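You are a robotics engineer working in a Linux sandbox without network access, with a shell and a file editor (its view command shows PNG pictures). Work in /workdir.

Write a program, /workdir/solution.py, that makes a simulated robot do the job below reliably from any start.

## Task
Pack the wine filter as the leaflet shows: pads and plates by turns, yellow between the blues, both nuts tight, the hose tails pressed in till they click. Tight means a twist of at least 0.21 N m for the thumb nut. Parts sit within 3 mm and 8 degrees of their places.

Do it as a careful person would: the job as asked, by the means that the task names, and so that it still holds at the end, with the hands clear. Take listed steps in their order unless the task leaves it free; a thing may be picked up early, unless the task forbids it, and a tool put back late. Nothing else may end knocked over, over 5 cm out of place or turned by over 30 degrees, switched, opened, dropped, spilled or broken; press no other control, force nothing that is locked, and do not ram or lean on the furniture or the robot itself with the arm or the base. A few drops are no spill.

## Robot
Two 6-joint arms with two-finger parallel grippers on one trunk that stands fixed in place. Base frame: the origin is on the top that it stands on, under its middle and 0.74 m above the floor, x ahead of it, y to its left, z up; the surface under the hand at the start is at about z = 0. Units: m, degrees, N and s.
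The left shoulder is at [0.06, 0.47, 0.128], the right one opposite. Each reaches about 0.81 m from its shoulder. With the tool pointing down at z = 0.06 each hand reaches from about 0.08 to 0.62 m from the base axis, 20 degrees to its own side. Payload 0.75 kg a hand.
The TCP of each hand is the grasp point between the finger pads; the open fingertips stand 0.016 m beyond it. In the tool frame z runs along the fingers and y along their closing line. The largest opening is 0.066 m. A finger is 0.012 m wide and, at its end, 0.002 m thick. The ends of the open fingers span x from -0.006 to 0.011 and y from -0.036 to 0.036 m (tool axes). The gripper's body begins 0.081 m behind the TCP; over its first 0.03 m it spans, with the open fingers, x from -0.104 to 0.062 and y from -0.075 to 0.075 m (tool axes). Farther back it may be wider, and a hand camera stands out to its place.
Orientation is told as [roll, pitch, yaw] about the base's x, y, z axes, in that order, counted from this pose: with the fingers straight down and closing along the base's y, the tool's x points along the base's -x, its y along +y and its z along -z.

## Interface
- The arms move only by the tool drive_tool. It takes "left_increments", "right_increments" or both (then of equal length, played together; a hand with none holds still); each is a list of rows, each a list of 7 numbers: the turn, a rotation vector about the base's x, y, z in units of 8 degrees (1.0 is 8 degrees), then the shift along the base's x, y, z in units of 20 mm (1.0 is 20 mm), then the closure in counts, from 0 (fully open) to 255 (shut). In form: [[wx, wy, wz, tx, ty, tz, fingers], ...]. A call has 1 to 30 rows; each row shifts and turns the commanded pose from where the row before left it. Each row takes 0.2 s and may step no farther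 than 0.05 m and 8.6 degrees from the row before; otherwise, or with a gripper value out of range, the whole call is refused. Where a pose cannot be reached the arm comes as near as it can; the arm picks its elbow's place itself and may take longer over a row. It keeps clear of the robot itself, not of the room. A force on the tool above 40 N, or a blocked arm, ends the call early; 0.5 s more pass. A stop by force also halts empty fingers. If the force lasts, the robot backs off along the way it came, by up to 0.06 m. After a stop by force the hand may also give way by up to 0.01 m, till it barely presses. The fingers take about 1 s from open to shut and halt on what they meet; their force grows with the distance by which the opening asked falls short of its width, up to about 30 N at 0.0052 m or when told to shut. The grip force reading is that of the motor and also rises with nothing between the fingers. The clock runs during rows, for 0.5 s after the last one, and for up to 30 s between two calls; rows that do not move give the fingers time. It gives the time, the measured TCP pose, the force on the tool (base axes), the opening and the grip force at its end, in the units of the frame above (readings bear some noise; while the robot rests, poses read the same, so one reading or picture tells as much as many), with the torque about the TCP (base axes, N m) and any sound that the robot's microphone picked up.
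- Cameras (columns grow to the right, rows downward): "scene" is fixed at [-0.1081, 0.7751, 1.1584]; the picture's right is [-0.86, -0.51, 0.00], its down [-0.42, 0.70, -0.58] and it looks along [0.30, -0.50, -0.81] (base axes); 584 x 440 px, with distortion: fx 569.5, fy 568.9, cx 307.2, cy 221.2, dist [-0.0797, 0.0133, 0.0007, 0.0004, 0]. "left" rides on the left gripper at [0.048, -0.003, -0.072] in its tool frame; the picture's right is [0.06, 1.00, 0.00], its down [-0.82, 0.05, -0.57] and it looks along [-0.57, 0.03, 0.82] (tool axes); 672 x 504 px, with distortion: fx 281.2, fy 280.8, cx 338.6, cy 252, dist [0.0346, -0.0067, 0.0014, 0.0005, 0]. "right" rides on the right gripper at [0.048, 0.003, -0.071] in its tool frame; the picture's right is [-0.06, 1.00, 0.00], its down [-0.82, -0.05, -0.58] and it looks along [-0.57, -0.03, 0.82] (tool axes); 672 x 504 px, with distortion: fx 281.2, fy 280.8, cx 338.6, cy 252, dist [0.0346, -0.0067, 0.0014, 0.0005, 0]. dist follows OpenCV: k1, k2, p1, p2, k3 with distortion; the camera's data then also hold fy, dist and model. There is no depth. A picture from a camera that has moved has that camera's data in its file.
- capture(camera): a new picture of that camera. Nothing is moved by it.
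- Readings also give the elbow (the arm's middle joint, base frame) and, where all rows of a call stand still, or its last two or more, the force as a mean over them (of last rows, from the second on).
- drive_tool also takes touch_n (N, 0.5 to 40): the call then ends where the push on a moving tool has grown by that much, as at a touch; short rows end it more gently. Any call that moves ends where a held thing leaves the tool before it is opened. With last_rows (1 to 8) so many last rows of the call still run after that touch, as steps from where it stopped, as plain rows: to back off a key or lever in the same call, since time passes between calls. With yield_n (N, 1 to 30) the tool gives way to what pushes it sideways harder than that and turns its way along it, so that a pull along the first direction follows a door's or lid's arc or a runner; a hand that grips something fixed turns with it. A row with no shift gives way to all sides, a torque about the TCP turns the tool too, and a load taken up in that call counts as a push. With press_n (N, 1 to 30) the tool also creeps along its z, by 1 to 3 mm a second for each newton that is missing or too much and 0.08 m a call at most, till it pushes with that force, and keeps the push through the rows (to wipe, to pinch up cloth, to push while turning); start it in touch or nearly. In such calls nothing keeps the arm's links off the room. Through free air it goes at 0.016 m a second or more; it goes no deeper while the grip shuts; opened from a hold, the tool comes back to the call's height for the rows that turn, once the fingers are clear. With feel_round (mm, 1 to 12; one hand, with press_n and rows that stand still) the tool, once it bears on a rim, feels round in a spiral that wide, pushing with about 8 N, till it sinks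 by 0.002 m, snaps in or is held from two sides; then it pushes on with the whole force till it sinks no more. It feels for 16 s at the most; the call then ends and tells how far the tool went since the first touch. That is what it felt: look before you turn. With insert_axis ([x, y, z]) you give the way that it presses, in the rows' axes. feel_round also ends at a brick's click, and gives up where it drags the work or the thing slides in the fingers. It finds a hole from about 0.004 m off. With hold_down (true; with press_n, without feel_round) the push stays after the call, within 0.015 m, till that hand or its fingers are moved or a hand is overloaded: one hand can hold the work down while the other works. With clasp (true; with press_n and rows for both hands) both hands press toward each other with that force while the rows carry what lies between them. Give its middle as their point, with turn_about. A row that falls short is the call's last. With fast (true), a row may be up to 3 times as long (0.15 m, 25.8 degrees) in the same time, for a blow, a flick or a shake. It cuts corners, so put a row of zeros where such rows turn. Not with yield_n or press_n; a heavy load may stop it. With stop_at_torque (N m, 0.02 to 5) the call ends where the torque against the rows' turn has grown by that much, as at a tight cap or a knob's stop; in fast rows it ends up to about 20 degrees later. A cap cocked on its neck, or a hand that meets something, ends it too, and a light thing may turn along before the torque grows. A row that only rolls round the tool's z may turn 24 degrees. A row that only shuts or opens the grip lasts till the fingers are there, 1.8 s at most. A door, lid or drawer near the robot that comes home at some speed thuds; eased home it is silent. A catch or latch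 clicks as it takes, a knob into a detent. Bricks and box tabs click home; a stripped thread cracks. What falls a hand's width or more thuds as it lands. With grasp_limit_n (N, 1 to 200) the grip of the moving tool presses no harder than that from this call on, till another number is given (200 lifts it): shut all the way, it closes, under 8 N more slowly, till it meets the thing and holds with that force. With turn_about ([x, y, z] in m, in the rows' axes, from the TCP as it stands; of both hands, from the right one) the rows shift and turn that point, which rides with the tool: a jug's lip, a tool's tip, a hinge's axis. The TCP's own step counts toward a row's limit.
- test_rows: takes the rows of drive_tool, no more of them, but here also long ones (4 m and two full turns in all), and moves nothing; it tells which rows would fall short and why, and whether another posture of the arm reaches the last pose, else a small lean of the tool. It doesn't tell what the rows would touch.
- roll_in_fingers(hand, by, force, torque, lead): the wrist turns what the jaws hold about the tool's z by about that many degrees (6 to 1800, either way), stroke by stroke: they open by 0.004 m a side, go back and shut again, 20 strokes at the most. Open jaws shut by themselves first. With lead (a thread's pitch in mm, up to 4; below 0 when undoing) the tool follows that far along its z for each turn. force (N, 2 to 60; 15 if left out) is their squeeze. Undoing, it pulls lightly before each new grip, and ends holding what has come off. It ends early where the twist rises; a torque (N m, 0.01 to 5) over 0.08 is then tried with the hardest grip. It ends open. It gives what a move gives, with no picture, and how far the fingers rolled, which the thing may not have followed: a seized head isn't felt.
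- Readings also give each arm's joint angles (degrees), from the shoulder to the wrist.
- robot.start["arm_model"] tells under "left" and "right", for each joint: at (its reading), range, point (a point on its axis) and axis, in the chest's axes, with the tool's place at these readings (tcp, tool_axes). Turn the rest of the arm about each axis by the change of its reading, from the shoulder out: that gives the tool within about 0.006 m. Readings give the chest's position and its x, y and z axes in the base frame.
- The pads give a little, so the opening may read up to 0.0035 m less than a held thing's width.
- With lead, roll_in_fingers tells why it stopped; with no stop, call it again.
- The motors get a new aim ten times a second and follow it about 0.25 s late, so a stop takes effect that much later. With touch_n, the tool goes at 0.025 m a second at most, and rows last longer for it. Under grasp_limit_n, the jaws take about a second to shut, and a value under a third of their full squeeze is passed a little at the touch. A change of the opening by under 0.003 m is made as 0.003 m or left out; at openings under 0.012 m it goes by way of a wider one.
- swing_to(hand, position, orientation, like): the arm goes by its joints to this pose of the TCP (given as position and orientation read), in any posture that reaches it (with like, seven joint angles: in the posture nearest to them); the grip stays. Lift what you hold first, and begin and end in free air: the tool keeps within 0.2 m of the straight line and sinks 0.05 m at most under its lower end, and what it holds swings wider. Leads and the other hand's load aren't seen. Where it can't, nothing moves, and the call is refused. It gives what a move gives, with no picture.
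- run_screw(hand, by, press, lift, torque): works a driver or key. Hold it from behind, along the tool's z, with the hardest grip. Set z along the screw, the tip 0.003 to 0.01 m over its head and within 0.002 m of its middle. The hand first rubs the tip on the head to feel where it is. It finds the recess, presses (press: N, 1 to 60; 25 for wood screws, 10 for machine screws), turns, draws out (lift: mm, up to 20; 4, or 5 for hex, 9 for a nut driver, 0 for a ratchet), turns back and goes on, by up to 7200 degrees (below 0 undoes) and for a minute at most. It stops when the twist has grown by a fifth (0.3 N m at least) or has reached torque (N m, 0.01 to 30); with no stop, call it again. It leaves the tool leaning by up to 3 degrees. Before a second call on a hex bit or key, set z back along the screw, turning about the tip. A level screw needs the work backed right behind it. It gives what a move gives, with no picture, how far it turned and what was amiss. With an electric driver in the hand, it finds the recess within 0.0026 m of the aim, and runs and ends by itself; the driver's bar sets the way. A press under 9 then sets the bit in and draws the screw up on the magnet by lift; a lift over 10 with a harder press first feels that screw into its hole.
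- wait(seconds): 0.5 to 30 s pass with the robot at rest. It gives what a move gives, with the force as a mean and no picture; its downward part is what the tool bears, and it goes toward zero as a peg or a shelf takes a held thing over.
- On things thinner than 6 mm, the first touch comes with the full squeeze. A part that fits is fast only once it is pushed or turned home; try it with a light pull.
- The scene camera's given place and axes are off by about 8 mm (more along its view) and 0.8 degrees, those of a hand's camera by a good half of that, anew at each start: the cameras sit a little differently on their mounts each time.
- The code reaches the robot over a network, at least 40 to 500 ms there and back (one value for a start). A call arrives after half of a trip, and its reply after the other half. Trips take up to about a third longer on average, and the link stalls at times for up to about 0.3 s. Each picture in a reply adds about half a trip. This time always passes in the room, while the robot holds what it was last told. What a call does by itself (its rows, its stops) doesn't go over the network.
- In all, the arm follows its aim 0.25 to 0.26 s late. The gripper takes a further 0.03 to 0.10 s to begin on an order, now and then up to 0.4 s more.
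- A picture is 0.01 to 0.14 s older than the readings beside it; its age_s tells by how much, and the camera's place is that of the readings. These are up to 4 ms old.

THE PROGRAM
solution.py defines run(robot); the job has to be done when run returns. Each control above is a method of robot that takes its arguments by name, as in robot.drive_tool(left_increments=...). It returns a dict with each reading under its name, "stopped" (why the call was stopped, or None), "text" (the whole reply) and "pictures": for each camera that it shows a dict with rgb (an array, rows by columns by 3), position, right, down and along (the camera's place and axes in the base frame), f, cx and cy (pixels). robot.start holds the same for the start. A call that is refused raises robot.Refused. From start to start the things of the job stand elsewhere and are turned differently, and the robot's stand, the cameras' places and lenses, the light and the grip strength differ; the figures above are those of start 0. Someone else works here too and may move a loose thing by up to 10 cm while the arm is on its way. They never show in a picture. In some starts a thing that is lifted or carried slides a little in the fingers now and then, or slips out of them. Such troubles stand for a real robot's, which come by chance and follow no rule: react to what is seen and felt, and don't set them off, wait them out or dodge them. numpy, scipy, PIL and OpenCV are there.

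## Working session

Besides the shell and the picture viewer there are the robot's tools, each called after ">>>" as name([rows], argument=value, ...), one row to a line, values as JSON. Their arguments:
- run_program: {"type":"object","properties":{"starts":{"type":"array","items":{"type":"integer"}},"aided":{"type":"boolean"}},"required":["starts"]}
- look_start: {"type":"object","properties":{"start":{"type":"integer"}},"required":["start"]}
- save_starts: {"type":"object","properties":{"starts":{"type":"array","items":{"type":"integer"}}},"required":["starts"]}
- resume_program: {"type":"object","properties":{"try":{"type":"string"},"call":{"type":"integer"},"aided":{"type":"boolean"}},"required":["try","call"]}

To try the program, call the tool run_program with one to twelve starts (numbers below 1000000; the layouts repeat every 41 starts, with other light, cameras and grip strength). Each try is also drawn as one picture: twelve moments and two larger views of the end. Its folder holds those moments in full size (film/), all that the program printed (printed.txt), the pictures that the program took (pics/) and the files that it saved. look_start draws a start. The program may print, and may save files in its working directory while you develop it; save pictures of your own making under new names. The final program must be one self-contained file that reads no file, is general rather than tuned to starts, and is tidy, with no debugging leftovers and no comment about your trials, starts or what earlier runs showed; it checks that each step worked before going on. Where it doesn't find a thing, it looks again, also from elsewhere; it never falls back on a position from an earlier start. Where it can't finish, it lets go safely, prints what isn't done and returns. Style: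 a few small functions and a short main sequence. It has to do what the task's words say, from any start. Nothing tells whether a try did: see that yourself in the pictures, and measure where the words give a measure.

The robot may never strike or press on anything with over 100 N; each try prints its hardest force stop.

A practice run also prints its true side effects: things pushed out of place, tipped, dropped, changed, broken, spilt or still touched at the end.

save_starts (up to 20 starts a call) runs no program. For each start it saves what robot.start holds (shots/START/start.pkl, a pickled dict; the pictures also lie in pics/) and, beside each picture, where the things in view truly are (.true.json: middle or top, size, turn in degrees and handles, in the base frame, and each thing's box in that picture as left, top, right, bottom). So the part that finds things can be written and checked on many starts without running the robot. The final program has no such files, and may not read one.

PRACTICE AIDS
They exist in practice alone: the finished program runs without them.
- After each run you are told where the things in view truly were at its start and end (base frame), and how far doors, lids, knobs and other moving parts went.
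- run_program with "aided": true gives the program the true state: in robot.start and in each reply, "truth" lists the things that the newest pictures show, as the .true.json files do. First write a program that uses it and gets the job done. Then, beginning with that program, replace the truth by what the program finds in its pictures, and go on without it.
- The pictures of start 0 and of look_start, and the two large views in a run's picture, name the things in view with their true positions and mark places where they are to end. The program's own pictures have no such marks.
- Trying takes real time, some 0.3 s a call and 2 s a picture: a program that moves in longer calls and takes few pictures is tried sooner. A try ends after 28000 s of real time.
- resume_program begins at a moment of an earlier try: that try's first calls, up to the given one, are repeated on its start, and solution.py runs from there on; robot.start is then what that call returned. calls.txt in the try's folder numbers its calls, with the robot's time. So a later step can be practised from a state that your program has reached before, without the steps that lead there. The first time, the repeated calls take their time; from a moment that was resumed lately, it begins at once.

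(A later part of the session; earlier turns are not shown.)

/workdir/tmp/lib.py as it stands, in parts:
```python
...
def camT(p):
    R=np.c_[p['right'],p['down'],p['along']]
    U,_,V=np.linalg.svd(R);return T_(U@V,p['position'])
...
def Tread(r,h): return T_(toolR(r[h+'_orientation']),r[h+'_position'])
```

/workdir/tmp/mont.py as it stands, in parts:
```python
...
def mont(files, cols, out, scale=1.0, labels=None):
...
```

```bash
cd /workdir; mkdir -p src; cat > src/a_geometry.py <<'E'
"""Packs the wine filter: pads and plates by turns, pressure plate, washers, nuts, hose tails.

Things are found by their colour and placed by fitting their edges to the hand cameras'
pictures. While one hand brings a part to the filter, the other one watches it from the side.
Lengths are in metres; poses are 4 x 4 matrices in the base frame.
"""
import itertools
from collections import namedtuple

import cv2
import numpy as np
from scipy.spatial import ConvexHull
from scipy.spatial.transform import Rotation

MM = 0.001
DEG = np.pi / 180
UP = np.array([0.0, 0.0, 1.0])
norm = np.linalg.norm
inv = np.linalg.inv


class Trouble(Exception):
    """A step did not work."""


# ---------------------------------------------------------------- poses

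def pose_of(rotation=np.eye(3), position=(0, 0, 0)):
    pose = np.eye(4)
    pose[:3, :3], pose[:3, 3] = rotation, position
    return pose


def shift(x=0.0, y=0.0, z=0.0):
    return pose_of(position=(x, y, z))


def turn(axis, angle):
    return pose_of(Rotation.from_euler(axis, angle).as_matrix())


def squared_up(matrix):
    u, _, v = np.linalg.svd(matrix)
    return u @ v


def carry(pose, points):
    return np.asarray(points, float) @ pose[:3, :3].T + pose[:3, 3]


def twist(start, end):
    """The rotation vector and the shift that lead from one pose to another."""
    rotation = Rotation.from_matrix(end[:3, :3] @ start[:3, :3].T).as_rotvec()
    return np.r_[rotation, end[:3, 3] - start[:3, 3]]


def nudged(pose, step):
    return pose_of(Rotation.from_rotvec(step[:3]).as_matrix() @ pose[:3, :3], pose[:3, 3] + step[3:])


def heading(pose):
    return np.arctan2(pose[1, 0], pose[0, 0])


def tilt(pose):
    return np.arccos(np.clip(pose[2, 2], -1, 1))


def level(x, y, z, yaw=0.0):
    return shift(x, y, z) @ turn("z", yaw)


def apart(a, b):
    """The distance between two poses as seen from above."""
    return norm(a[:2, 3] - b[:2, 3])


def wrapped(angle, period=2 * np.pi):
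    return (angle + period / 2) % period - period / 2


# ---------------------------------------------------------------- shapes (given in mm)

class Shape:
    """Edge points with their directions, upright cylinders, and the convex solids that hide edges."""

    def __init__(self, edges=(), posts=(), solids=()):
        self.edges = np.reshape(edges, (-1, 6))
        self.posts, self.solids = list(posts), list(solids)

    def __add__(self, other):
        return Shape(np.r_[self.edges, other.edges], self.posts + other.posts, self.solids + other.solids)

    def solids_at(self, pose):
        return [planes @ inv(pose) for planes in self.solids]

    def outline(self, eye):
        """The edges, with the sides of the cylinders as they are seen from a point."""
        edges = [self.edges]
        for x, radius, low, high in self.posts:
            sight = eye[:2] - (x, 0)
            spread = np.arccos(min(radius / max(norm(sight), 1e-6), 1.0))
            for angle in np.arctan2(sight[1], sight[0]) + np.array([-spread, spread]):
                side = x + radius * np.cos(angle), radius * np.sin(angle)
                edges.append([(*side, z, 0, 0, 1) for z in np.arange(low + MM, high, 2 * MM)])
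        return np.vstack(edges)


def line(start, end, spacing=3.0):
    start, end = np.array(start, float), np.array(end, float)
    count = max(int(norm(end - start) / spacing), 2)
    points = start + np.outer(np.arange(1, count) / count, end - start)
    return Shape(np.c_[points * MM, np.tile((end - start) / norm(end - start), (count - 1, 1))])


def rim(x, half_x, half_y, z):
    corners = [(x + a * half_x, b * half_y, z) for a, b in ((-1, -1), (1, -1), (1, 1), (-1, 1))]
    return sum((line(corners[i - 1], corners[i]) for i in range(4)), Shape())


def ring(x, radius, z):
    angles = np.linspace(0, 2 * np.pi, int(14 + 2 * radius), endpoint=False)
    cos, sin = np.cos(angles), np.sin(angles)
    return Shape(np.c_[(x + radius * cos) * MM, radius * sin * MM, z * MM + 0 * cos, -sin, cos, 0 * cos])


def solid(corners, grown=-0.25):
    planes = np.unique(ConvexHull(np.array(list(corners)) * MM).equations.round(7), axis=0)
    return Shape(solids=[planes - (0, 0, 0, grown * MM)])


def slab(x, half_x, half_y, low, high):
    """A box with the edges of its top."""
    corners = itertools.product((x - half_x, x + half_x), (-half_y, half_y), (low, high))
    return rim(x, half_x, half_y, high) + solid(corners)


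def post(x, radius, low, high):
    """An upright cylinder with its two sides."""
    corners = np.r_[ring(x, radius, low).edges, ring(x, radius, high).edges][:, :3] / MM
    return Shape(posts=[np.array([x, radius, low, high]) * MM]) + solid(corners)


def hidden(points, eye, solids):
    """Which of the points lie behind one of the solids."""
    behind = np.zeros(len(points), bool)
    for planes in solids:
        outside = planes[:, :3] @ eye + planes[:, 3]
        rate = (points - eye) @ planes[:, :3].T + 1e-12
        crossing = -outside / rate
        enters = np.where(rate < 0, crossing, 0).max(axis=1).clip(min=0)
        leaves = np.where(rate > 0, crossing, 1).min(axis=1).clip(max=1)
        behind |= enters < leaves
    return behind


E
cat > src/c_vision.py <<'E'
# ---------------------------------------------------------------- pictures

class View:
    """A picture, the pose of its camera, and the solids that stand in its way."""

    def __init__(self, picture, pose, blockers=()):
        self.pose, self.blockers = pose, list(blockers)
        self.rgb = picture["rgb"].astype(np.float32)
        self.focal = np.array([picture["f"], picture.get("fy", picture["f"])])
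        self.centre = np.array([picture["cx"], picture["cy"]])
        self.dist = np.array(picture.get("dist", np.zeros(5)), float)
        self.smooth = cv2.GaussianBlur(self.rgb, (0, 0), 1.0)
        dx, dy = (cv2.Sobel(self.smooth, -1, *order, scale=1 / 8) for order in ((1, 0), (0, 1)))
        xx, yy, xy = (dx * dx).sum(2), (dy * dy).sum(2), (dx * dy).sum(2)
        self.grain = np.dstack([xx - yy, 2 * xy]) / (xx + yy + 30)[..., None]

    def move_to(self, pose):
        self.blockers = [planes @ self.pose @ inv(pose) for planes in self.blockers]
        self.pose = pose

    def project(self, points):
        """The pixels of points; those far outside the field of view get (-999, -999)."""
        local = carry(inv(self.pose), points)
        x, y = (local[..., i] / np.maximum(local[..., 2], 1e-4) for i in (0, 1))
        k1, k2, p1, p2, k3 = self.dist
        rr = x * x + y * y
        gain = 1 + rr * (k1 + rr * (k2 + rr * k3))
        bent = np.stack([x * gain + 2 * p1 * x * y + p2 * (rr + 2 * x * x),
                         y * gain + 2 * p2 * x * y + p1 * (rr + 2 * y * y)], axis=-1)
        return np.where((rr < 3)[..., None], bent * self.focal + self.centre, -999.0)

    def inside(self, pixels, margin=4):
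        return ((pixels >= margin) & (pixels < np.array(self.rgb.shape[1::-1]) - margin)).all(axis=-1)

    def sees(self, points, blockers=()):
        return self.inside(self.project(points)) & ~hidden(points, self.pose[:3, 3], [*self.blockers, *blockers])

    def edges_of(self, shape, pose, blockers=()):
        """The visible edge points of a shape, their pixels, and their normals in the picture."""
        edges = shape.outline(carry(inv(pose), self.pose[:3, 3]))
        points, along = carry(pose, edges[:, :3]), edges[:, 3:] @ pose[:3, :3].T
        seen = self.sees(points, [*shape.solids_at(pose), *blockers])
        points, along = points[seen], along[seen]
        pixels = self.project(points)
        step = self.project(points + 1e-4 * along) - pixels
        return points, pixels, step[:, ::-1] * (1, -1) / (norm(step, axis=1, keepdims=True) + 1e-12)

    def slopes(self, points, normals, origin):
        """How far edge points move along their normals for a twist about the origin."""
        local = carry(inv(self.pose), points)
        across = normals * self.focal / local[:, 2:]
        pull = np.c_[across, -(across * local[:, :2]).sum(1) / local[:, 2]] @ self.pose[:3, :3].T
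        return np.c_[np.cross(points - origin, pull), pull]

    def nearest_edges(self, pixels, normals, reach):
        """The offset to the likeliest edge along each normal, and that edge's clearness (0 to 1)."""
        offsets = np.arange(-reach - 1.5, reach + 1.6, 0.5)
        lines = pixels[:, None] + offsets[:, None] * normals[:, None]
        beside = (normals[:, ::-1] * (1, -1))[:, None]
        strips = [sampled(self.rgb, lines + k * beside, cv2.INTER_CUBIC) for k in (-1.2, 0, 1.2)]
        profile = sum(strips) / 3
        rise = norm(profile[:, 4:] + profile[:, 3:-1] - profile[:, 1:-3] - profile[:, :-4], axis=2) / 3
        skew = norm(strips[2] - strips[0], axis=2)[:, 3:-3] / 2.4
        before, peak, after, offsets = rise[:, :-2], rise[:, 1:-1], rise[:, 2:], offsets[3:-3]
        clear = peak ** 2 / (peak ** 2 + 30) * ((peak >= before) & (peak > after) & (skew < 0.7 * peak + 2))
        best = np.arange(len(pixels)), (clear * peak ** 0.25 * np.exp(-(offsets / reach) ** 2)).argmax(axis=1)
        finer = 0.25 * (after - before)[best] / np.maximum((2 * peak - before - after)[best], 1e-6)
        return offsets[best[1]] + finer.clip(-0.5, 0.5), clear[best]


def sampled(image, pixels, method=cv2.INTER_LINEAR):
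    return cv2.remap(image, pixels.astype(np.float32), None, method, borderMode=cv2.BORDER_REPLICATE)


# ---------------------------------------------------------------- fitting shapes to pictures

Fit = namedtuple("Fit", "pose support count spread")


def doubt(tilt_deg, yaw_deg, side_mm, height_mm):
    """How far a guessed pose may be off, as the six parts of a twist."""
    return np.r_[np.array([tilt_deg, tilt_deg, yaw_deg]) * DEG, np.array([side_mm, side_mm, height_mm]) * MM]


def matches(views, shape, pose, reach, blockers):
    rows = [np.zeros((0, 8))]
    for view in views:
        points, pixels, normals = view.edges_of(shape, pose, blockers)
        if len(points):
            offsets, clear = view.nearest_edges(pixels, normals, reach)
            rows.append(np.c_[view.slopes(points, normals, pose[:3, 3]), offsets, clear])
    rows = np.vstack(rows)
    return rows[:, :6], rows[:, 6], rows[:, 7]


def refine(views, shape, pose, guess, spread, blockers=(), reaches=(6, 4, 3, 2, 2, 2)):
    """Draws the shape's edges onto the nearest edges of the pictures."""
    prior = np.diag(spread ** -2.0)
    for reach in reaches:
        slopes, offsets, clear = matches(views, shape, pose, reach, blockers)
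        step, scale = np.zeros(6), reach ** 2 / 8
        for width in (3 * scale, 1.5 * scale, scale):
            weighted = slopes.T * clear / (1 + ((offsets - slopes @ step) / width) ** 2) ** 2 / (0.5 + scale) ** 2
            knowledge = weighted @ slopes + prior
            step = np.linalg.solve(knowledge, weighted @ offsets + prior @ twist(pose, guess))
        pose = nudged(pose, step)
    agreed = np.minimum(2 * clear, 1) * np.exp(-(offsets - slopes @ step) ** 2)
    return Fit(pose, agreed.sum() / max(len(agreed), 1), agreed.sum(), np.sqrt(np.diag(inv(knowledge))))


def likely_shifts(view, shape, pose, span, blockers, count=3):
    """The pose, shifted across the picture to the places where its outline suits best."""
    points, pixels, normals = view.edges_of(shape, pose, blockers)
    if len(points) < 8:
        return []
    metres = np.median(carry(inv(view.pose), points)[:, 2]) / view.focal[0]
    steps = np.arange(-np.ceil(span / metres / 1.5), np.ceil(span / metres / 1.5) + 1).clip(-40, 40) * 1.5
    grid = np.stack(np.meshgrid(np.unique(steps), np.unique(steps)), axis=-1)
    few = slice(None, None, 1 + len(points) // 150)
    grain = sampled(view.grain, pixels[few] + grid.reshape(-1, 1, 2))
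    wanted = np.c_[normals[few, 0] ** 2 - normals[few, 1] ** 2, 2 * normals[few, 0] * normals[few, 1]]
    score = (grain * wanted).sum(axis=(1, 2)).reshape(grid.shape[:2])
    peaks = score == cv2.dilate(score, np.ones((5, 5)))
    best = grid[peaks][np.argsort(-score[peaks])[:count]]
    return [shift(*view.pose[:3, :2] @ move * metres) @ pose for move in best]


def fit(views, shape, guess, spread, blockers=()):
    """The pose near the guess at which the shape suits the pictures best."""
    starts = [guess] + likely_shifts(views[0], shape, guess, 2 * spread[3:].max(), blockers)
    fits = [refine(views, shape, start, guess, spread, blockers) for start in starts]
    return max(fits, key=lambda found: found.count * found.support - 0.5 * norm(twist(guess, found.pose) / spread) ** 2)


E
cat > tmp/dbg.py <<'E'
import cv2, numpy as np
def overlay(view,items,s=2,box=None,label=''):
    im=cv2.resize(view.rgb[...,::-1].astype(np.uint8),None,fx=s,fy=s,interpolation=cv2.INTER_CUBIC)
    allp=[]
    for it in items:
        shape,pose=it[:2]; bl=it[2] if len(it)>2 else ()
        pts,px,n=view.edges_of(shape,pose,bl)
        if not len(px): continue
        allp.append(px)
        off,cl=view.nearest_edges(px,n,2)
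        for p,o,c in zip(px,off,cl):
            col=(0,255,0) if c>.3 and abs(o)<.5 else (0,255,255) if c>.3 and abs(o)<1.1 else (255,0,255)
            cv2.circle(im,(int((p[0]+.5)*s),int((p[1]+.5)*s)),1,col,-1)
    if box=='auto' and allp:
        P=np.vstack(allp); box=(*np.maximum(P.min(0)-15,0).astype(int),*(P.max(0)+15).astype(int))
    if box is not None and box!='auto': im=im[int(box[1]*s):int(box[3]*s),int(box[0]*s):int(box[2]*s)].copy()
    cv2.putText(im,label,(4,16),0,.55,(255,255,0),2)
    return im
E
cat > tmp/t1.py <<'E'
import sys,time; sys.path.insert(0,'tmp')
from lib import *
from mont import *
from dbg import *
exec(open('src/a_geometry.py').read()+open('src/c_vision.py').read())
np.set_printoptions(suppress=True,precision=2,linewidth=160)
def finger_edges(w):
    S=Shape()
    for s in(-1,1):
        P=lambda x,y,z:(x,s*(w/2+y),z)
        S=S+line(P(5,0,16),P(-5,0,16),1)+line(P(5,1.4,16),P(11.5,19.3,-19.7),1.5)+line(P(-5,0,16),P(-20,5,-30),2)
    return S
R=[];ims=[]
for s in range(40):
    d=pickle.load(open(f'shots/{s}/start.pkl','rb'))
    for h in('left','right'):
        p=d['pictures'][h]; C=np.linalg.inv(Tread(d,h))@camT(p)
        v=View(p,C); S=finger_edges(66); t=time.time()
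        f=fit([v],S,np.eye(4),doubt(.5,.5,4,4))
        C2=np.linalg.inv(f.pose)@C; tw=twist(C,C2)
        R.append(np.r_[tw[:3]/DEG,tw[3:]/MM,f.support])
        if f.support<.8 or s<2: print(s,h,R[-1],f.spread[:3]/DEG,f.spread[3:]/MM,time.time()-t); ims.append(overlay(v,[(S,f.pose)],1,label=f'{s}{h}'))
R=np.array(R); ok=R[:,6]>.7
for k in(0,1): r=R[k::2][ok[k::2]]; print(len(r),r.mean(0),r.std(0),np.abs(r).max(0))
mont(ims[:9],3,'tmp/m0.png')
E
python3 tmp/t1.py
```

```text
0 left [-0.09  0.09  0.11 -2.11  1.45  1.63  0.7 ] [0.35 0.23 0.22] [0.09 0.18 0.24] 0.02418231964111328
0 right [-0.02  0.31  0.48 -4.23 -0.17 -7.05  0.74] [0.33 0.22 0.19] [0.1  0.16 0.27] 0.02312612533569336
1 left [ 0.09  0.06  0.25 -4.44  1.44  1.35  0.72] [0.36 0.23 0.2 ] [0.1  0.17 0.28] 0.023175477981567383
1 right [ 0.26  0.25  0.09 -7.99  0.3  -2.66  0.63] [0.38 0.22 0.17] [0.14 0.15 0.44] 0.023051738739013672
2 left [ 0.02 -0.54 -0.12  4.44 -3.78  5.64  0.72] [0.3  0.21 0.23] [0.12 0.16 0.32] 0.022595643997192383
2 right [-0.09 -0.02  0.38 -2.78  0.17  0.45  0.71] [0.33 0.21 0.21] [0.12 0.17 0.36] 0.022149324417114258
3 left [-0.02 -0.39 -0.12  2.84 -0.52 -2.52  0.7 ] [0.38 0.25 0.26] [0.1  0.2  0.25] 0.02272939682006836
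3 right [ 0.08 -0.12  0.11 -3.21  0.18  0.29  0.65] [0.37 0.23 0.23] [0.14 0.2  0.41] 0.0221710205078125
4 left [ 0.29 -0.21 -0.01 -6.68  0.37 -1.9   0.3 ] [0.37 0.43 0.28] [0.18 0.19 0.58] 0.02393817901611328
4 right [ 0.35 -0.01  0.28 -5.76  2.81 -3.99  0.75] [0.35 0.22 0.19] [0.1  0.15 0.3 ] 0.02294754981994629
5 left [ 0.01 -0.32  0.06 -1.9  -1.05 -1.88  0.71] [0.35 0.24 0.21] [0.1  0.17 0.26] 0.02220940589904785
5 right [ 0.38 -0.42 -0.94 -3.12 -0.07 -0.35  0.67] [0.35 0.26 0.2 ] [0.14 0.16 0.4 ] 0.02263355255126953
6 left [ 0.21 -0.02 -0.28 -0.04  2.65 -4.93  0.72] [0.37 0.24 0.23] [0.1  0.19 0.27] 0.022175073623657227
6 right [-0.09 -0.17  0.3  -5.45 -7.65 -1.    0.74] [0.31 0.21 0.17] [0.1  0.14 0.31] 0.023082494735717773
7 left [ 0.09  0.25 -0.23 -1.19  0.23 -2.06  0.73] [0.33 0.23 0.2 ] [0.12 0.17 0.35] 0.02387094497680664
7 right [-0.63 -0.15  0.73 -3.01  0.53  0.08  0.58] [0.35 0.3  0.21] [0.18 0.19 0.49] 0.02287149429321289
8 left [ 0.2  -0.17 -0.71 -5.14 -1.4   0.88  0.69] [0.34 0.27 0.19] [0.11 0.15 0.33] 0.022977352142333984
8 right [ 0.04 -0.06 -0.57 -3.25  0.31 -0.62  0.7 ] [0.36 0.26 0.21] [0.14 0.18 0.38] 0.022621631622314453
9 left [-0.21 -0.42  0.03 -2.35 -0.81 -1.02  0.71] [0.36 0.22 0.21] [0.09 0.18 0.26] 0.022378206253051758
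9 right [-0.18 -0.18 -0.22 -6.71 -4.61 -1.61  0.62] [0.35 0.25 0.18] [0.12 0.14 0.37] 0.022406816482543945
10 left [-0.22  0.03  0.19 -2.95  0.82 -1.76  0.69] [0.35 0.22 0.2 ] [0.13 0.17 0.41] 0.022914886474609375
10 right [-0.84  0.14  1.39  3.95 -1.37  8.03  0.64] [0.32 0.33 0.27] [0.13 0.14 0.26] 0.0231935977935791
11 left [ 0.04  0.03 -0.05 -2.62  4.4  -1.77  0.66] [0.39 0.23 0.22] [0.15 0.2  0.45] 0.022110462188720703
11 right [ 0.12 -0.18  0.04 -6.53 -1.93 -1.88  0.39] [0.31 0.4  0.28] [0.14 0.16 0.39] 0.02268195152282715
12 left [ 0.26  0.12 -0.25  3.76  7.21 -1.35  0.75] [0.34 0.24 0.24] [0.12 0.17 0.3 ] 0.02222895622253418
12 right [ 0.4  -0.2  -0.23 -0.8   0.99  2.74  0.72] [0.32 0.23 0.23] [0.1  0.17 0.25] 0.022572040557861328
13 left [-0.16 -0.29 -0.18  0.85 -0.89  4.76  0.69] [0.32 0.22 0.22] [0.12 0.17 0.33] 0.022481918334960938
13 right [ 0.08 -0.28  0.17  0.62 -3.84 -2.26  0.73] [0.31 0.22 0.21] [0.11 0.15 0.3 ] 0.02218794822692871
14 left [-0.02 -0.07  0.04 -0.96  2.1  -0.99  0.71] [0.38 0.25 0.24] [0.1  0.19 0.26] 0.022629976272583008
14 right [ 0.16 -0.44 -0.13  0.4   1.94  0.35  0.73] [0.31 0.21 0.21] [0.12 0.15 0.33] 0.022803544998168945
15 left [-0.17 -0.21 -0.03 -1.07 -1.48  1.05  0.72] [0.34 0.23 0.22] [0.11 0.18 0.32] 0.02242898941040039
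15 right [-0.06 -0.1   0.35  2.11 -3.21 -5.48  0.75] [0.32 0.23 0.2 ] [0.12 0.14 0.33] 0.021867990493774414
16 left [ 0.18 -0.43 -0.35 -0.57 -4.22  0.45  0.71] [0.33 0.22 0.21] [0.12 0.16 0.35] 0.02204442024230957
16 right [ 0.04  0.09 -0.33  1.11 -6.33 -3.1   0.66] [0.37 0.23 0.24] [0.21 0.22 0.56] 0.02231907844543457
17 left [-0.14  0.22 -0.34 -4.22 -1.74 -1.7   0.61] [0.38 0.25 0.2 ] [0.15 0.18 0.44] 0.023230314254760742
17 right [-0.01  0.08  0.05 -1.44 -2.87 -1.86  0.72] [0.36 0.24 0.23] [0.1  0.19 0.28] 0.0226132869720459
18 left [-0.15 -0.21 -0.12 -3.7  -2.81  3.46  0.69] [0.34 0.21 0.19] [0.11 0.15 0.32] 0.021997451782226562
18 right [ 0.12 -0.03  0.15 -3.27 -2.6   2.07  0.69] [0.31 0.21 0.19] [0.13 0.16 0.37] 0.022444725036621094
19 left [ 0.45  0.15 -0.78  1.15 -7.14  0.08  0.62] [0.36 0.29 0.24] [0.14 0.16 0.35] 0.022390365600585938
19 right [-0.06 -0.17  0.04 -2.04 -7.35  0.08  0.69] [0.36 0.22 0.22] [0.15 0.17 0.44] 0.02196502685546875
20 left [ 0.12  0.18  0.1  -7.9   3.05 -1.66  0.37] [0.41 0.31 0.21] [0.18 0.18 0.6 ] 0.022496700286865234
20 right [-0.56 -0.01  0.58 -6.9  -1.43 -3.36  0.61] [0.3  0.3  0.17] [0.15 0.15 0.41] 0.02205944061279297
21 left [-0.34 -0.05  0.4  -0.48 -3.43 -3.09  0.7 ] [0.38 0.24 0.23] [0.1  0.2  0.27] 0.02229166030883789
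21 right [-0.29 -0.04  0.72 -0.82 -0.3   2.01  0.6 ] [0.4  0.33 0.25] [0.16 0.18 0.43] 0.022054433822631836
22 left [-0.22 -0.09 -0.33 -3.83  0.21 -4.58  0.73] [0.33 0.21 0.18] [0.1  0.16 0.29] 0.02213764190673828
22 right [ 0.32 -0.12 -0.24 -2.53  2.86 -2.69  0.75] [0.31 0.22 0.19] [0.1  0.15 0.25] 0.022224903106689453
23 left [-0.07 -0.41 -0.18 -0.02 -1.31 -1.19  0.7 ] [0.34 0.22 0.2 ] [0.14 0.17 0.43] 0.021956443786621094
23 right [-0.17 -0.27  0.4  -6.   -1.67 -4.73  0.69] [0.37 0.23 0.2 ] [0.11 0.19 0.35] 0.0222928524017334
24 left [-0.23 -0.16  0.13 -0.53 -4.22  0.48  0.72] [0.34 0.24 0.22] [0.12 0.18 0.31] 0.022537708282470703
24 right [ 0.35 -0.05  0.02 -6.03 -1.36 -1.85  0.7 ] [0.34 0.21 0.19] [0.1  0.17 0.3 ] 0.02283787727355957
25 left [ 0.06 -0.34 -0.03 -1.03  1.23 -0.8   0.71] [0.37 0.23 0.22] [0.11 0.19 0.3 ] 0.022333860397338867
25 right [ 0.2  -0.04 -0.18 -6.44  1.54  0.93  0.67] [0.4  0.23 0.23] [0.11 0.21 0.33] 0.022445201873779297
26 left [ 0.06  0.07 -0.13 -0.41 -2.73 -0.73  0.71] [0.34 0.22 0.21] [0.12 0.17 0.35] 0.022272348403930664
26 right [ 0.31 -0.19 -0.28 -1.79 -5.33  1.17  0.67] [0.34 0.27 0.21] [0.14 0.15 0.38] 0.021915435791015625
27 left [-0.07 -0.15 -0.15 -2.87 -3.5   3.67  0.65] [0.35 0.21 0.2 ] [0.13 0.17 0.38] 0.021901845932006836
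27 right [ 0.27 -0.07  0.08 -5.16  1.69 -0.71  0.64] [0.37 0.22 0.21] [0.14 0.17 0.44] 0.022902727127075195
28 left [-0.41 -0.47  0.82  1.33  2.07 -0.78  0.67] [0.38 0.27 0.23] [0.13 0.16 0.37] 0.02170109748840332
28 right [ 0.05 -0.06  0.03 -5.51 -1.29 -4.11  0.68] [0.38 0.22 0.2 ] [0.13 0.19 0.41] 0.022768497467041016
29 left [-0.43  0.12  0.26 -2.91  0.36  0.35  0.64] [0.33 0.26 0.19] [0.17 0.17 0.49] 0.022606372833251953
29 right [ 0.21  0.04 -0.03 -5.62 -1.28 -5.07  0.72] [0.36 0.22 0.2 ] [0.12 0.19 0.37] 0.022546768188476562
30 left [ 0.02  0.1   0.03 -0.26 -0.51 -2.98  0.73] [0.36 0.25 0.22] [0.1  0.18 0.28] 0.02233719825744629
30 right [ 0.11  0.26 -0.15 -5.25 -2.02 -5.03  0.67] [0.38 0.23 0.21] [0.14 0.19 0.44] 0.022478818893432617
31 left [ 0.04 -0.07 -0.11 -4.64  3.25  0.88  0.67] [0.36 0.22 0.18] [0.12 0.15 0.36] 0.022749662399291992
31 right [ 0.21 -0.06 -0.11 -6.31  3.45 -1.87  0.7 ] [0.38 0.21 0.21] [0.09 0.2  0.25] 0.02255988121032715
32 left [-0.27 -0.28  0.12  0.13 -4.65  3.62  0.68] [0.36 0.21 0.24] [0.15 0.19 0.42] 0.022728919982910156
32 right [ 0.12 -0.45 -0.04  1.03  1.28 -0.94  0.72] [0.35 0.23 0.25] [0.1  0.19 0.26] 0.022469758987426758
33 left [-0.12  0.07 -0.3   0.89 -0.02 -3.54  0.73] [0.32 0.22 0.2 ] [0.11 0.16 0.29] 0.02233743667602539
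33 right [ 0.27 -0.14 -0.11 -6.22 -0.47 -4.09  0.29] [0.35 0.46 0.32] [0.23 0.2  0.53] 0.022755861282348633
34 left [-0.58  0.21  0.65 -4.46  0.51 -1.94  0.59] [0.33 0.28 0.18] [0.17 0.16 0.5 ] 0.022740602493286133
34 right [-0.11  0.11  0.35 -1.4  -1.11 -2.58  0.7 ] [0.35 0.22 0.22] [0.13 0.17 0.36] 0.02247762680053711
35 left [-0.2  -0.32  0.1   0.03 -0.16 -0.71  0.75] [0.33 0.23 0.21] [0.1  0.17 0.27] 0.02234792709350586
35 right [ 0.17 -0.07 -0.11 -7.1   0.37  3.08  0.7 ] [0.38 0.22 0.22] [0.08 0.2  0.22] 0.022443532943725586
36 left [-0.26 -0.1   0.04  1.92 -4.23  2.33  0.73] [0.32 0.22 0.22] [0.11 0.17 0.28] 0.022754192352294922
36 right [ 0.4  -0.24 -0.18  1.55  3.26  3.11  0.29] [0.36 0.44 0.35] [0.2  0.19 0.49] 0.022998332977294922
37 left [-0.19 -0.07 -0.03 -2.27 -4.6  -1.9   0.68] [0.37 0.22 0.21] [0.14 0.19 0.42] 0.022516727447509766
37 right [ 0.13  0.03  0.02  0.23 -3.69  0.56  0.72] [0.35 0.22 0.25] [0.1  0.19 0.26] 0.022860288619995117
38 left [ 0.09 -0.04 -0.04 -4.12  0.89  3.67  0.7 ] [0.31 0.21 0.16] [0.11 0.12 0.32] 0.02276921272277832
38 right [ 0.02 -0.35  0.06 -2.29 -2.93 -0.66  0.74] [0.32 0.23 0.2 ] [0.09 0.16 0.24] 0.023032665252685547
39 left [-0.3  -0.36  0.16 -0.73 -4.11  5.48  0.67] [0.34 0.22 0.23] [0.14 0.19 0.39] 0.021979808807373047
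39 right [-0.3  -0.19  0.16 -6.38 -4.29 -5.22  0.39] [0.32 0.41 0.26] [0.16 0.16 0.44] 0.02293562889099121
22 [-0.04 -0.12 -0.05 -0.52 -0.44 -0.66  0.72] [0.16 0.21 0.19 2.25 2.67 2.55 0.01] [0.34 0.54 0.4  4.44 7.21 5.64 0.75]
16 [ 0.11 -0.11  0.05 -2.26 -0.74 -1.84  0.73] [0.15 0.19 0.27 2.62 2.97 2.47 0.02] [0.4  0.45 0.57 6.31 7.65 7.05 0.75]
```

```bash
cd /workdir; cat > tmp/t1.py <<'E'
import sys,time; sys.path.insert(0,'tmp')
from lib import *
from mont import *
from dbg import *
exec(open('src/a_geometry.py').read()+open('src/c_vision.py').read())
np.set_printoptions(suppress=True,precision=1,linewidth=200)
ims=[]
def finger_edges(w):
    S=Shape()
    for s in(-1,1):
        P=lambda x,y,z:(x,s*(w/2+y),z)
        S=S+line(P(5,0,16),P(-5,0,16),1)+line(P(5,1.4,16),P(11.5,19.3,-19.7),3)+line(P(-5,0,16),P(-20,5,-30),3)
    return S
for s,h in((0,'right'),(4,'right'),(12,'left'),(4,'left')):
        d=pickle.load(open(f'shots/{s}/start.pkl','rb'))
        p=d['pictures'][h]; C=np.linalg.inv(Tread(d,h))@camT(p)
        v=View(p,C); S=finger_edges(66)
        f=fit([v],S,np.eye(4),doubt(.5,.5,4,4))
        pts,px,n=v.edges_of(S,f.pose); o,c=v.nearest_edges(px,n,5); 
        if s!=4: print(o.reshape(2,-1))
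        ims.append(overlay(v,[(S,f.pose)],2,box=(100,150,580,400),label=f'{s}{h}'))
mont(ims,2,'tmp/m0.png')
E
python3 tmp/t1.py
```

```text
[[-0.   0.  -0.  -0.1 -0.1 -0.   0.  -0.1 -0.1  0.2  0.2  0.1  0.2  0.2  0.1 -0.   0.  -0.1 -0.1 -0.1 -0.3  0.3  0.3  0.7  0.7  1.1  1.8  1.7  1.8  2.   2.2  2.6  2.9  3.1  3.5  3.8]
 [ 0.2  0.2  0.2  0.1  0.2  0.  -0.1 -0.1 -0.2  0.   0.2  0.1  0.1  0.1  0.1  0.1  0.1 -0.1  0.1  0.1  0.1 -0.3 -0.4 -0.8 -0.9 -1.  -1.2 -1.5 -1.8 -1.9 -2.3 -2.5 -2.8 -3.2 -3.5 -4. ]]
[[-0.1 -0.2 -0.1 -0.1  0.1  0.1  0.1  0.  -0.1 -0.1 -0.2 -0.1 -0.3 -0.1 -0.1 -0.2 -0.1  0.3 -0.   0.   0.1  0.3  0.6  1.5  1.   1.1  1.4  1.7  2.   2.3  2.5  3.2  3.3  3.8  4.2  4.5]
 [ 0.2  0.2  0.2  0.1  0.1  0.   0.1  0.2  0.2 -0.3 -0.1 -0.2 -0.1 -0.   0.1  0.   0.   0.   0.1  0.3  0.2 -0.1 -0.2 -0.3 -0.7 -0.6 -0.8 -0.9 -1.1 -1.3 -1.4 -1.7 -1.7 -2.2 -2.1 -2.4]]
```

View /workdir/tmp/m0.png

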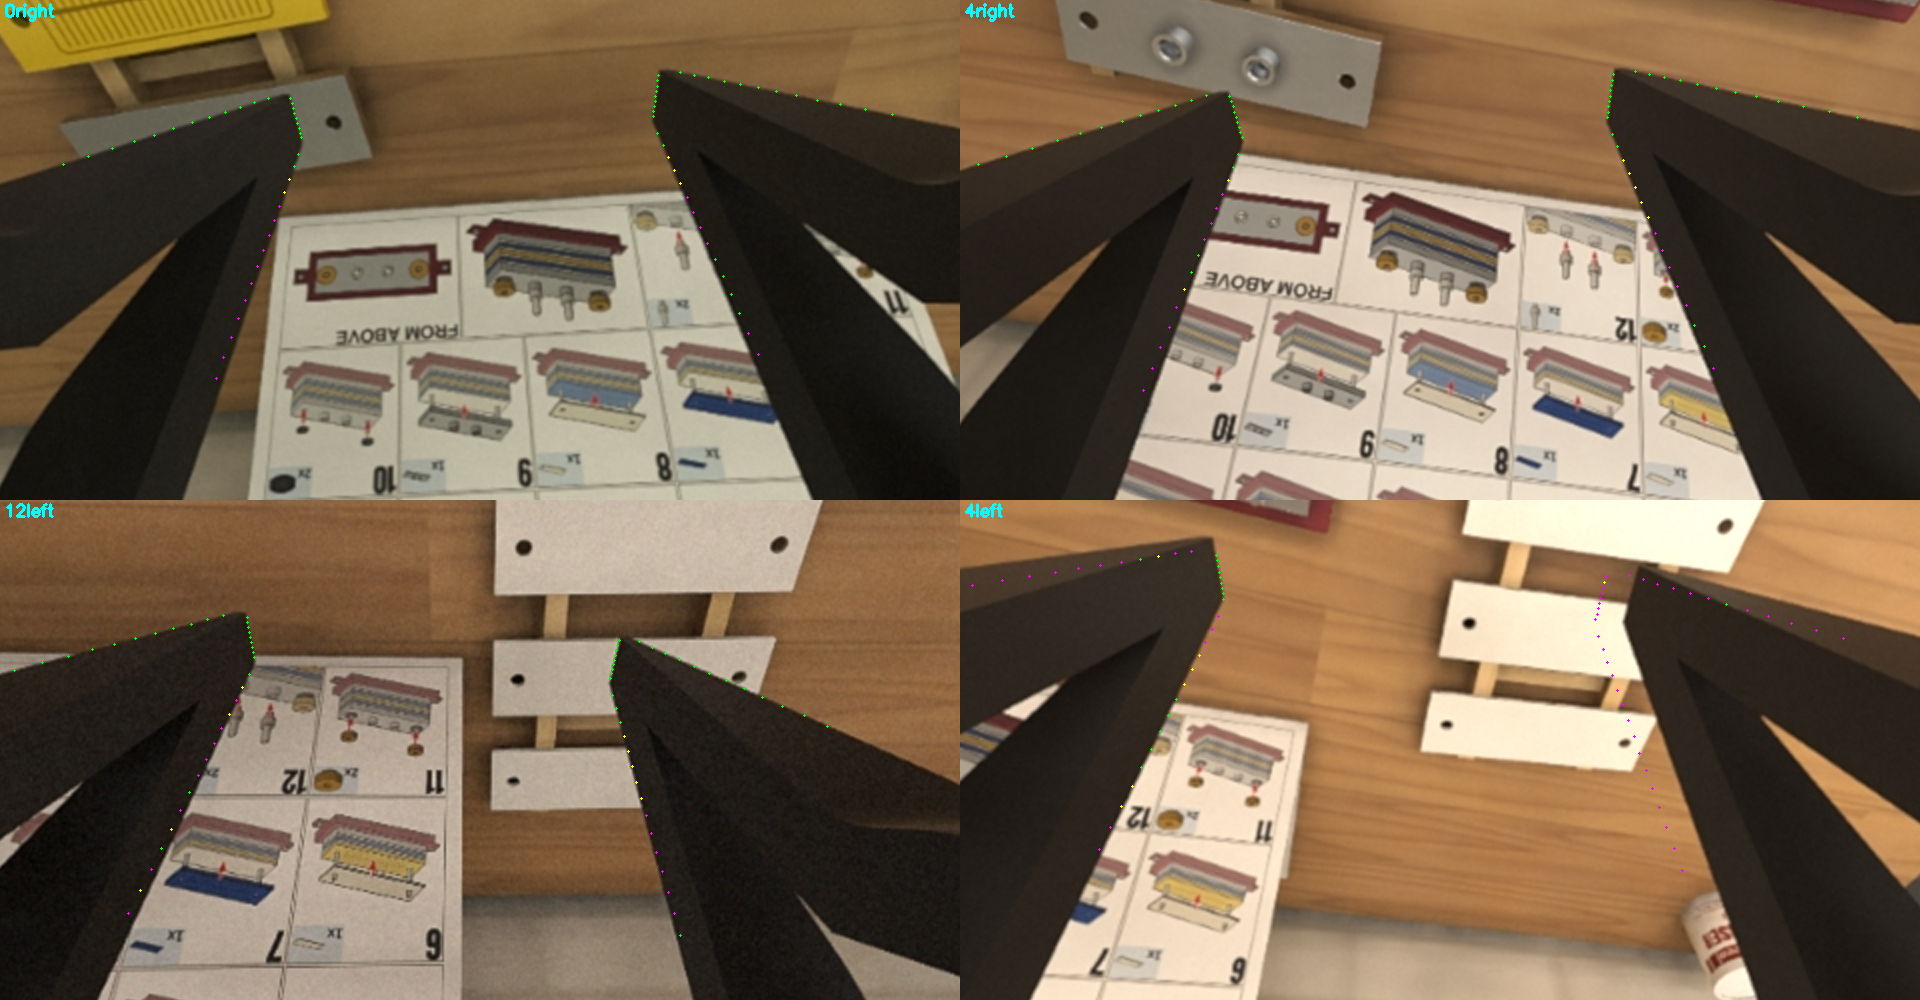

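```bash
cd /workdir; python3 - <<'E'
s=open('src/c_vision.py').read()
i=s.index('def likely_shifts')
s=s[:i]+'''def likely_shifts(view, shape, pose, span, blockers):
    """The pose, shifted across the picture to where its outline suits best, each with its score."""
    points, pixels, normals = view.edges_of(shape, pose, blockers)
    if len(points) < 8:
        return []
    metres = np.median(carry(inv(view.pose), points)[:, 2]) / view.focal[0]
    count = min(int(span / metres / 1.5) + 1, 30)
    steps = np.arange(-count, count + 1) * 1.5
    grid = np.stack(np.meshgrid(steps, steps), axis=-1)
    few = slice(None, None, 1 + len(points) // 150)
    grain = sampled(view.grain, pixels[few] + grid.reshape(-1, 1, 2))
    wanted = np.c_[normals[few, 0] ** 2 - normals[few, 1] ** 2, 2 * normals[few, 0] * normals[few, 1]]
    score = (grain.reshape(len(grain), -1) @ wanted.ravel()).reshape(grid.shape[:2]) / len(wanted)
    peaks = score == cv2.dilate(score, np.ones((5, 5)))
    best = np.argsort(-score[peaks])[:3]
    return [(value, shift(*view.pose[:3, :2] @ move * metres) @ pose)
            for value, move in zip(score[peaks][best], grid[peaks][best])]


def fit(views, shape, guess, spread, blockers=()):
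    """The pose near the guess at which the shape suits the pictures best."""
    sight = guess[:3, 3] - views[0].pose[:3, 3]
    deeper, turned = np.r_[0, 0, 0, spread[3:] * sight / norm(sight)], np.r_[0, 0, spread[2], 0, 0, 0]
    shifts = [found for a in (-1.2, 0, 1.2) for b in (-1.2, 0, 1.2) for found in likely_shifts(
        views[0], shape, nudged(guess, a * deeper + b * turned), 2.5 * spread[3:].max(), blockers)]
    starts = [guess] + [pose for _, pose in sorted(shifts, key=lambda found: -found[0])[:6]]
    fits = [refine(views, shape, start, guess, spread, blockers) for start in starts]
    return max(fits, key=lambda found: found.count * found.support - norm(twist(guess, found.pose) / spread) ** 2 / 4)


'''
open('src/c_vision.py','w').write(s)
E
cat > tmp/t1.py <<'E'
import sys,time; sys.path.insert(0,'tmp')
from lib import *
from mont import *
from dbg import *
exec(open('src/a_geometry.py').read()+open('src/c_vision.py').read())
np.set_printoptions(suppress=True,precision=2,linewidth=160)
def finger_edges(w,y=4.2):
    S=Shape()
    for s in(-1,1):
        P=lambda x,y,z:(x+2.5,s*(w/2+y),z)
        S=S+line(P(5,0,16),P(-5,0,16),1)+line(P(5,1.4,16),P(11.5,19.3,-19.7),1.5)+line(P(-5,0,16),P(-20,y,-30),2)
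    return S
def base_shape():
    S=slab(0,99.8,39.8,0,15.8)+rim(0,99.8,39.8,0.2)+slab(0,88,28,16,28)
    for s in(-1,1):
        S=S+slab(s*111.5,11.5,12,0,2)+ring(s*113,4.7,5.4)+post(s*72,4,28,104)+ring(s*72,3.2,105)
    return S
if __name__=='__main__':
  R=[];M={}
  for s in range(40):
    d=pickle.load(open(f'shots/{s}/start.pkl','rb'))
    for h in('left','right'):
        p=d['pictures'][h]; C=np.linalg.inv(Tread(d,h))@camT(p)
        v=View(p,C); S=finger_edges(66)
        f=fit([v],S,np.eye(4),doubt(.4,.4,4,4))
        C2=np.linalg.inv(f.pose)@C; tw=twist(C,C2); M[s,h]=C2
        R.append(np.r_[tw[:3]/DEG,tw[3:]/MM,f.support])
  R=np.array(R); print(np.sort(R[:,6])[:10]); print(R[::2].mean(0),R[1::2].mean(0),R.std(0),np.abs(R).max(0),sep='\n')
  lay=pickle.load(open('tmp/layouts.pkl','rb')); B=base_shape(); out={}; ims=[]
  for st in(0,2,4):
    L=pickle.load(open(f'runs/005_start{st}/log.pkl','rb')); G=level(lay[st][0],lay[st][1],0,lay[st][2]*DEG)
    for h in('left','right'):
        o=[]; last=G; t=time.time()
        for tag,hh,c,r in L[1:]:
            if hh!=h or not r['pictures']: continue
            v=View(r['pictures'][h],Tread(r,h)@M[st,h])
            f=fit([v],B,last,doubt(3,3,10,6)); last=f.pose if f.support>.4 else last
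            o.append((tag,{k:x for k,x in r.items() if k!='pictures'},inv(f.pose)@v.pose,f.support,f.spread,camT(r['pictures'][h])))
            if len(o) in(20,): ims.append(overlay(v,[(B,f.pose)],2,'auto',f'{st}{h}'))
        print(st,h,np.array([x[3] for x in o]).min(),np.median([x[3] for x in o]),(time.time()-t)/len(o))
        out[st,h]=(L[0][3]|{'pictures':None},M[st,h],G,o)
  pickle.dump(out,open('tmp/kin.pkl','wb')); mont(ims,3,'tmp/m0.png')
E
python3 tmp/t1.py
```

```text
[0.64 0.66 0.67 0.71 0.73 0.74 0.77 0.77 0.77 0.79]
[-0.05 -0.16 -0.07  0.8  -0.56  0.48  0.85]
[ 0.08 -0.15  0.05 -1.19 -1.11 -1.3   0.86]
[0.18 0.18 0.3  3.79 2.92 3.69 0.06]
[ 0.53  0.52  1.1  10.46  7.69  8.95  0.95]
0 left 0.653625433144701 0.7973425295095611 0.19211462448383199
0 right 0.6149555473787677 0.8414152137283393 0.19699649975217623
2 left 0.31816849882336096 0.34843953253022125 0.19196133778013033
2 right 0.2504949838522783 0.32752331843750615 0.18548270751690044
4 left 0.5840876791853941 0.7861879976866705 0.18166168804826408
4 right 0.5800485142094208 0.776276843548942 0.19890078182878165
```

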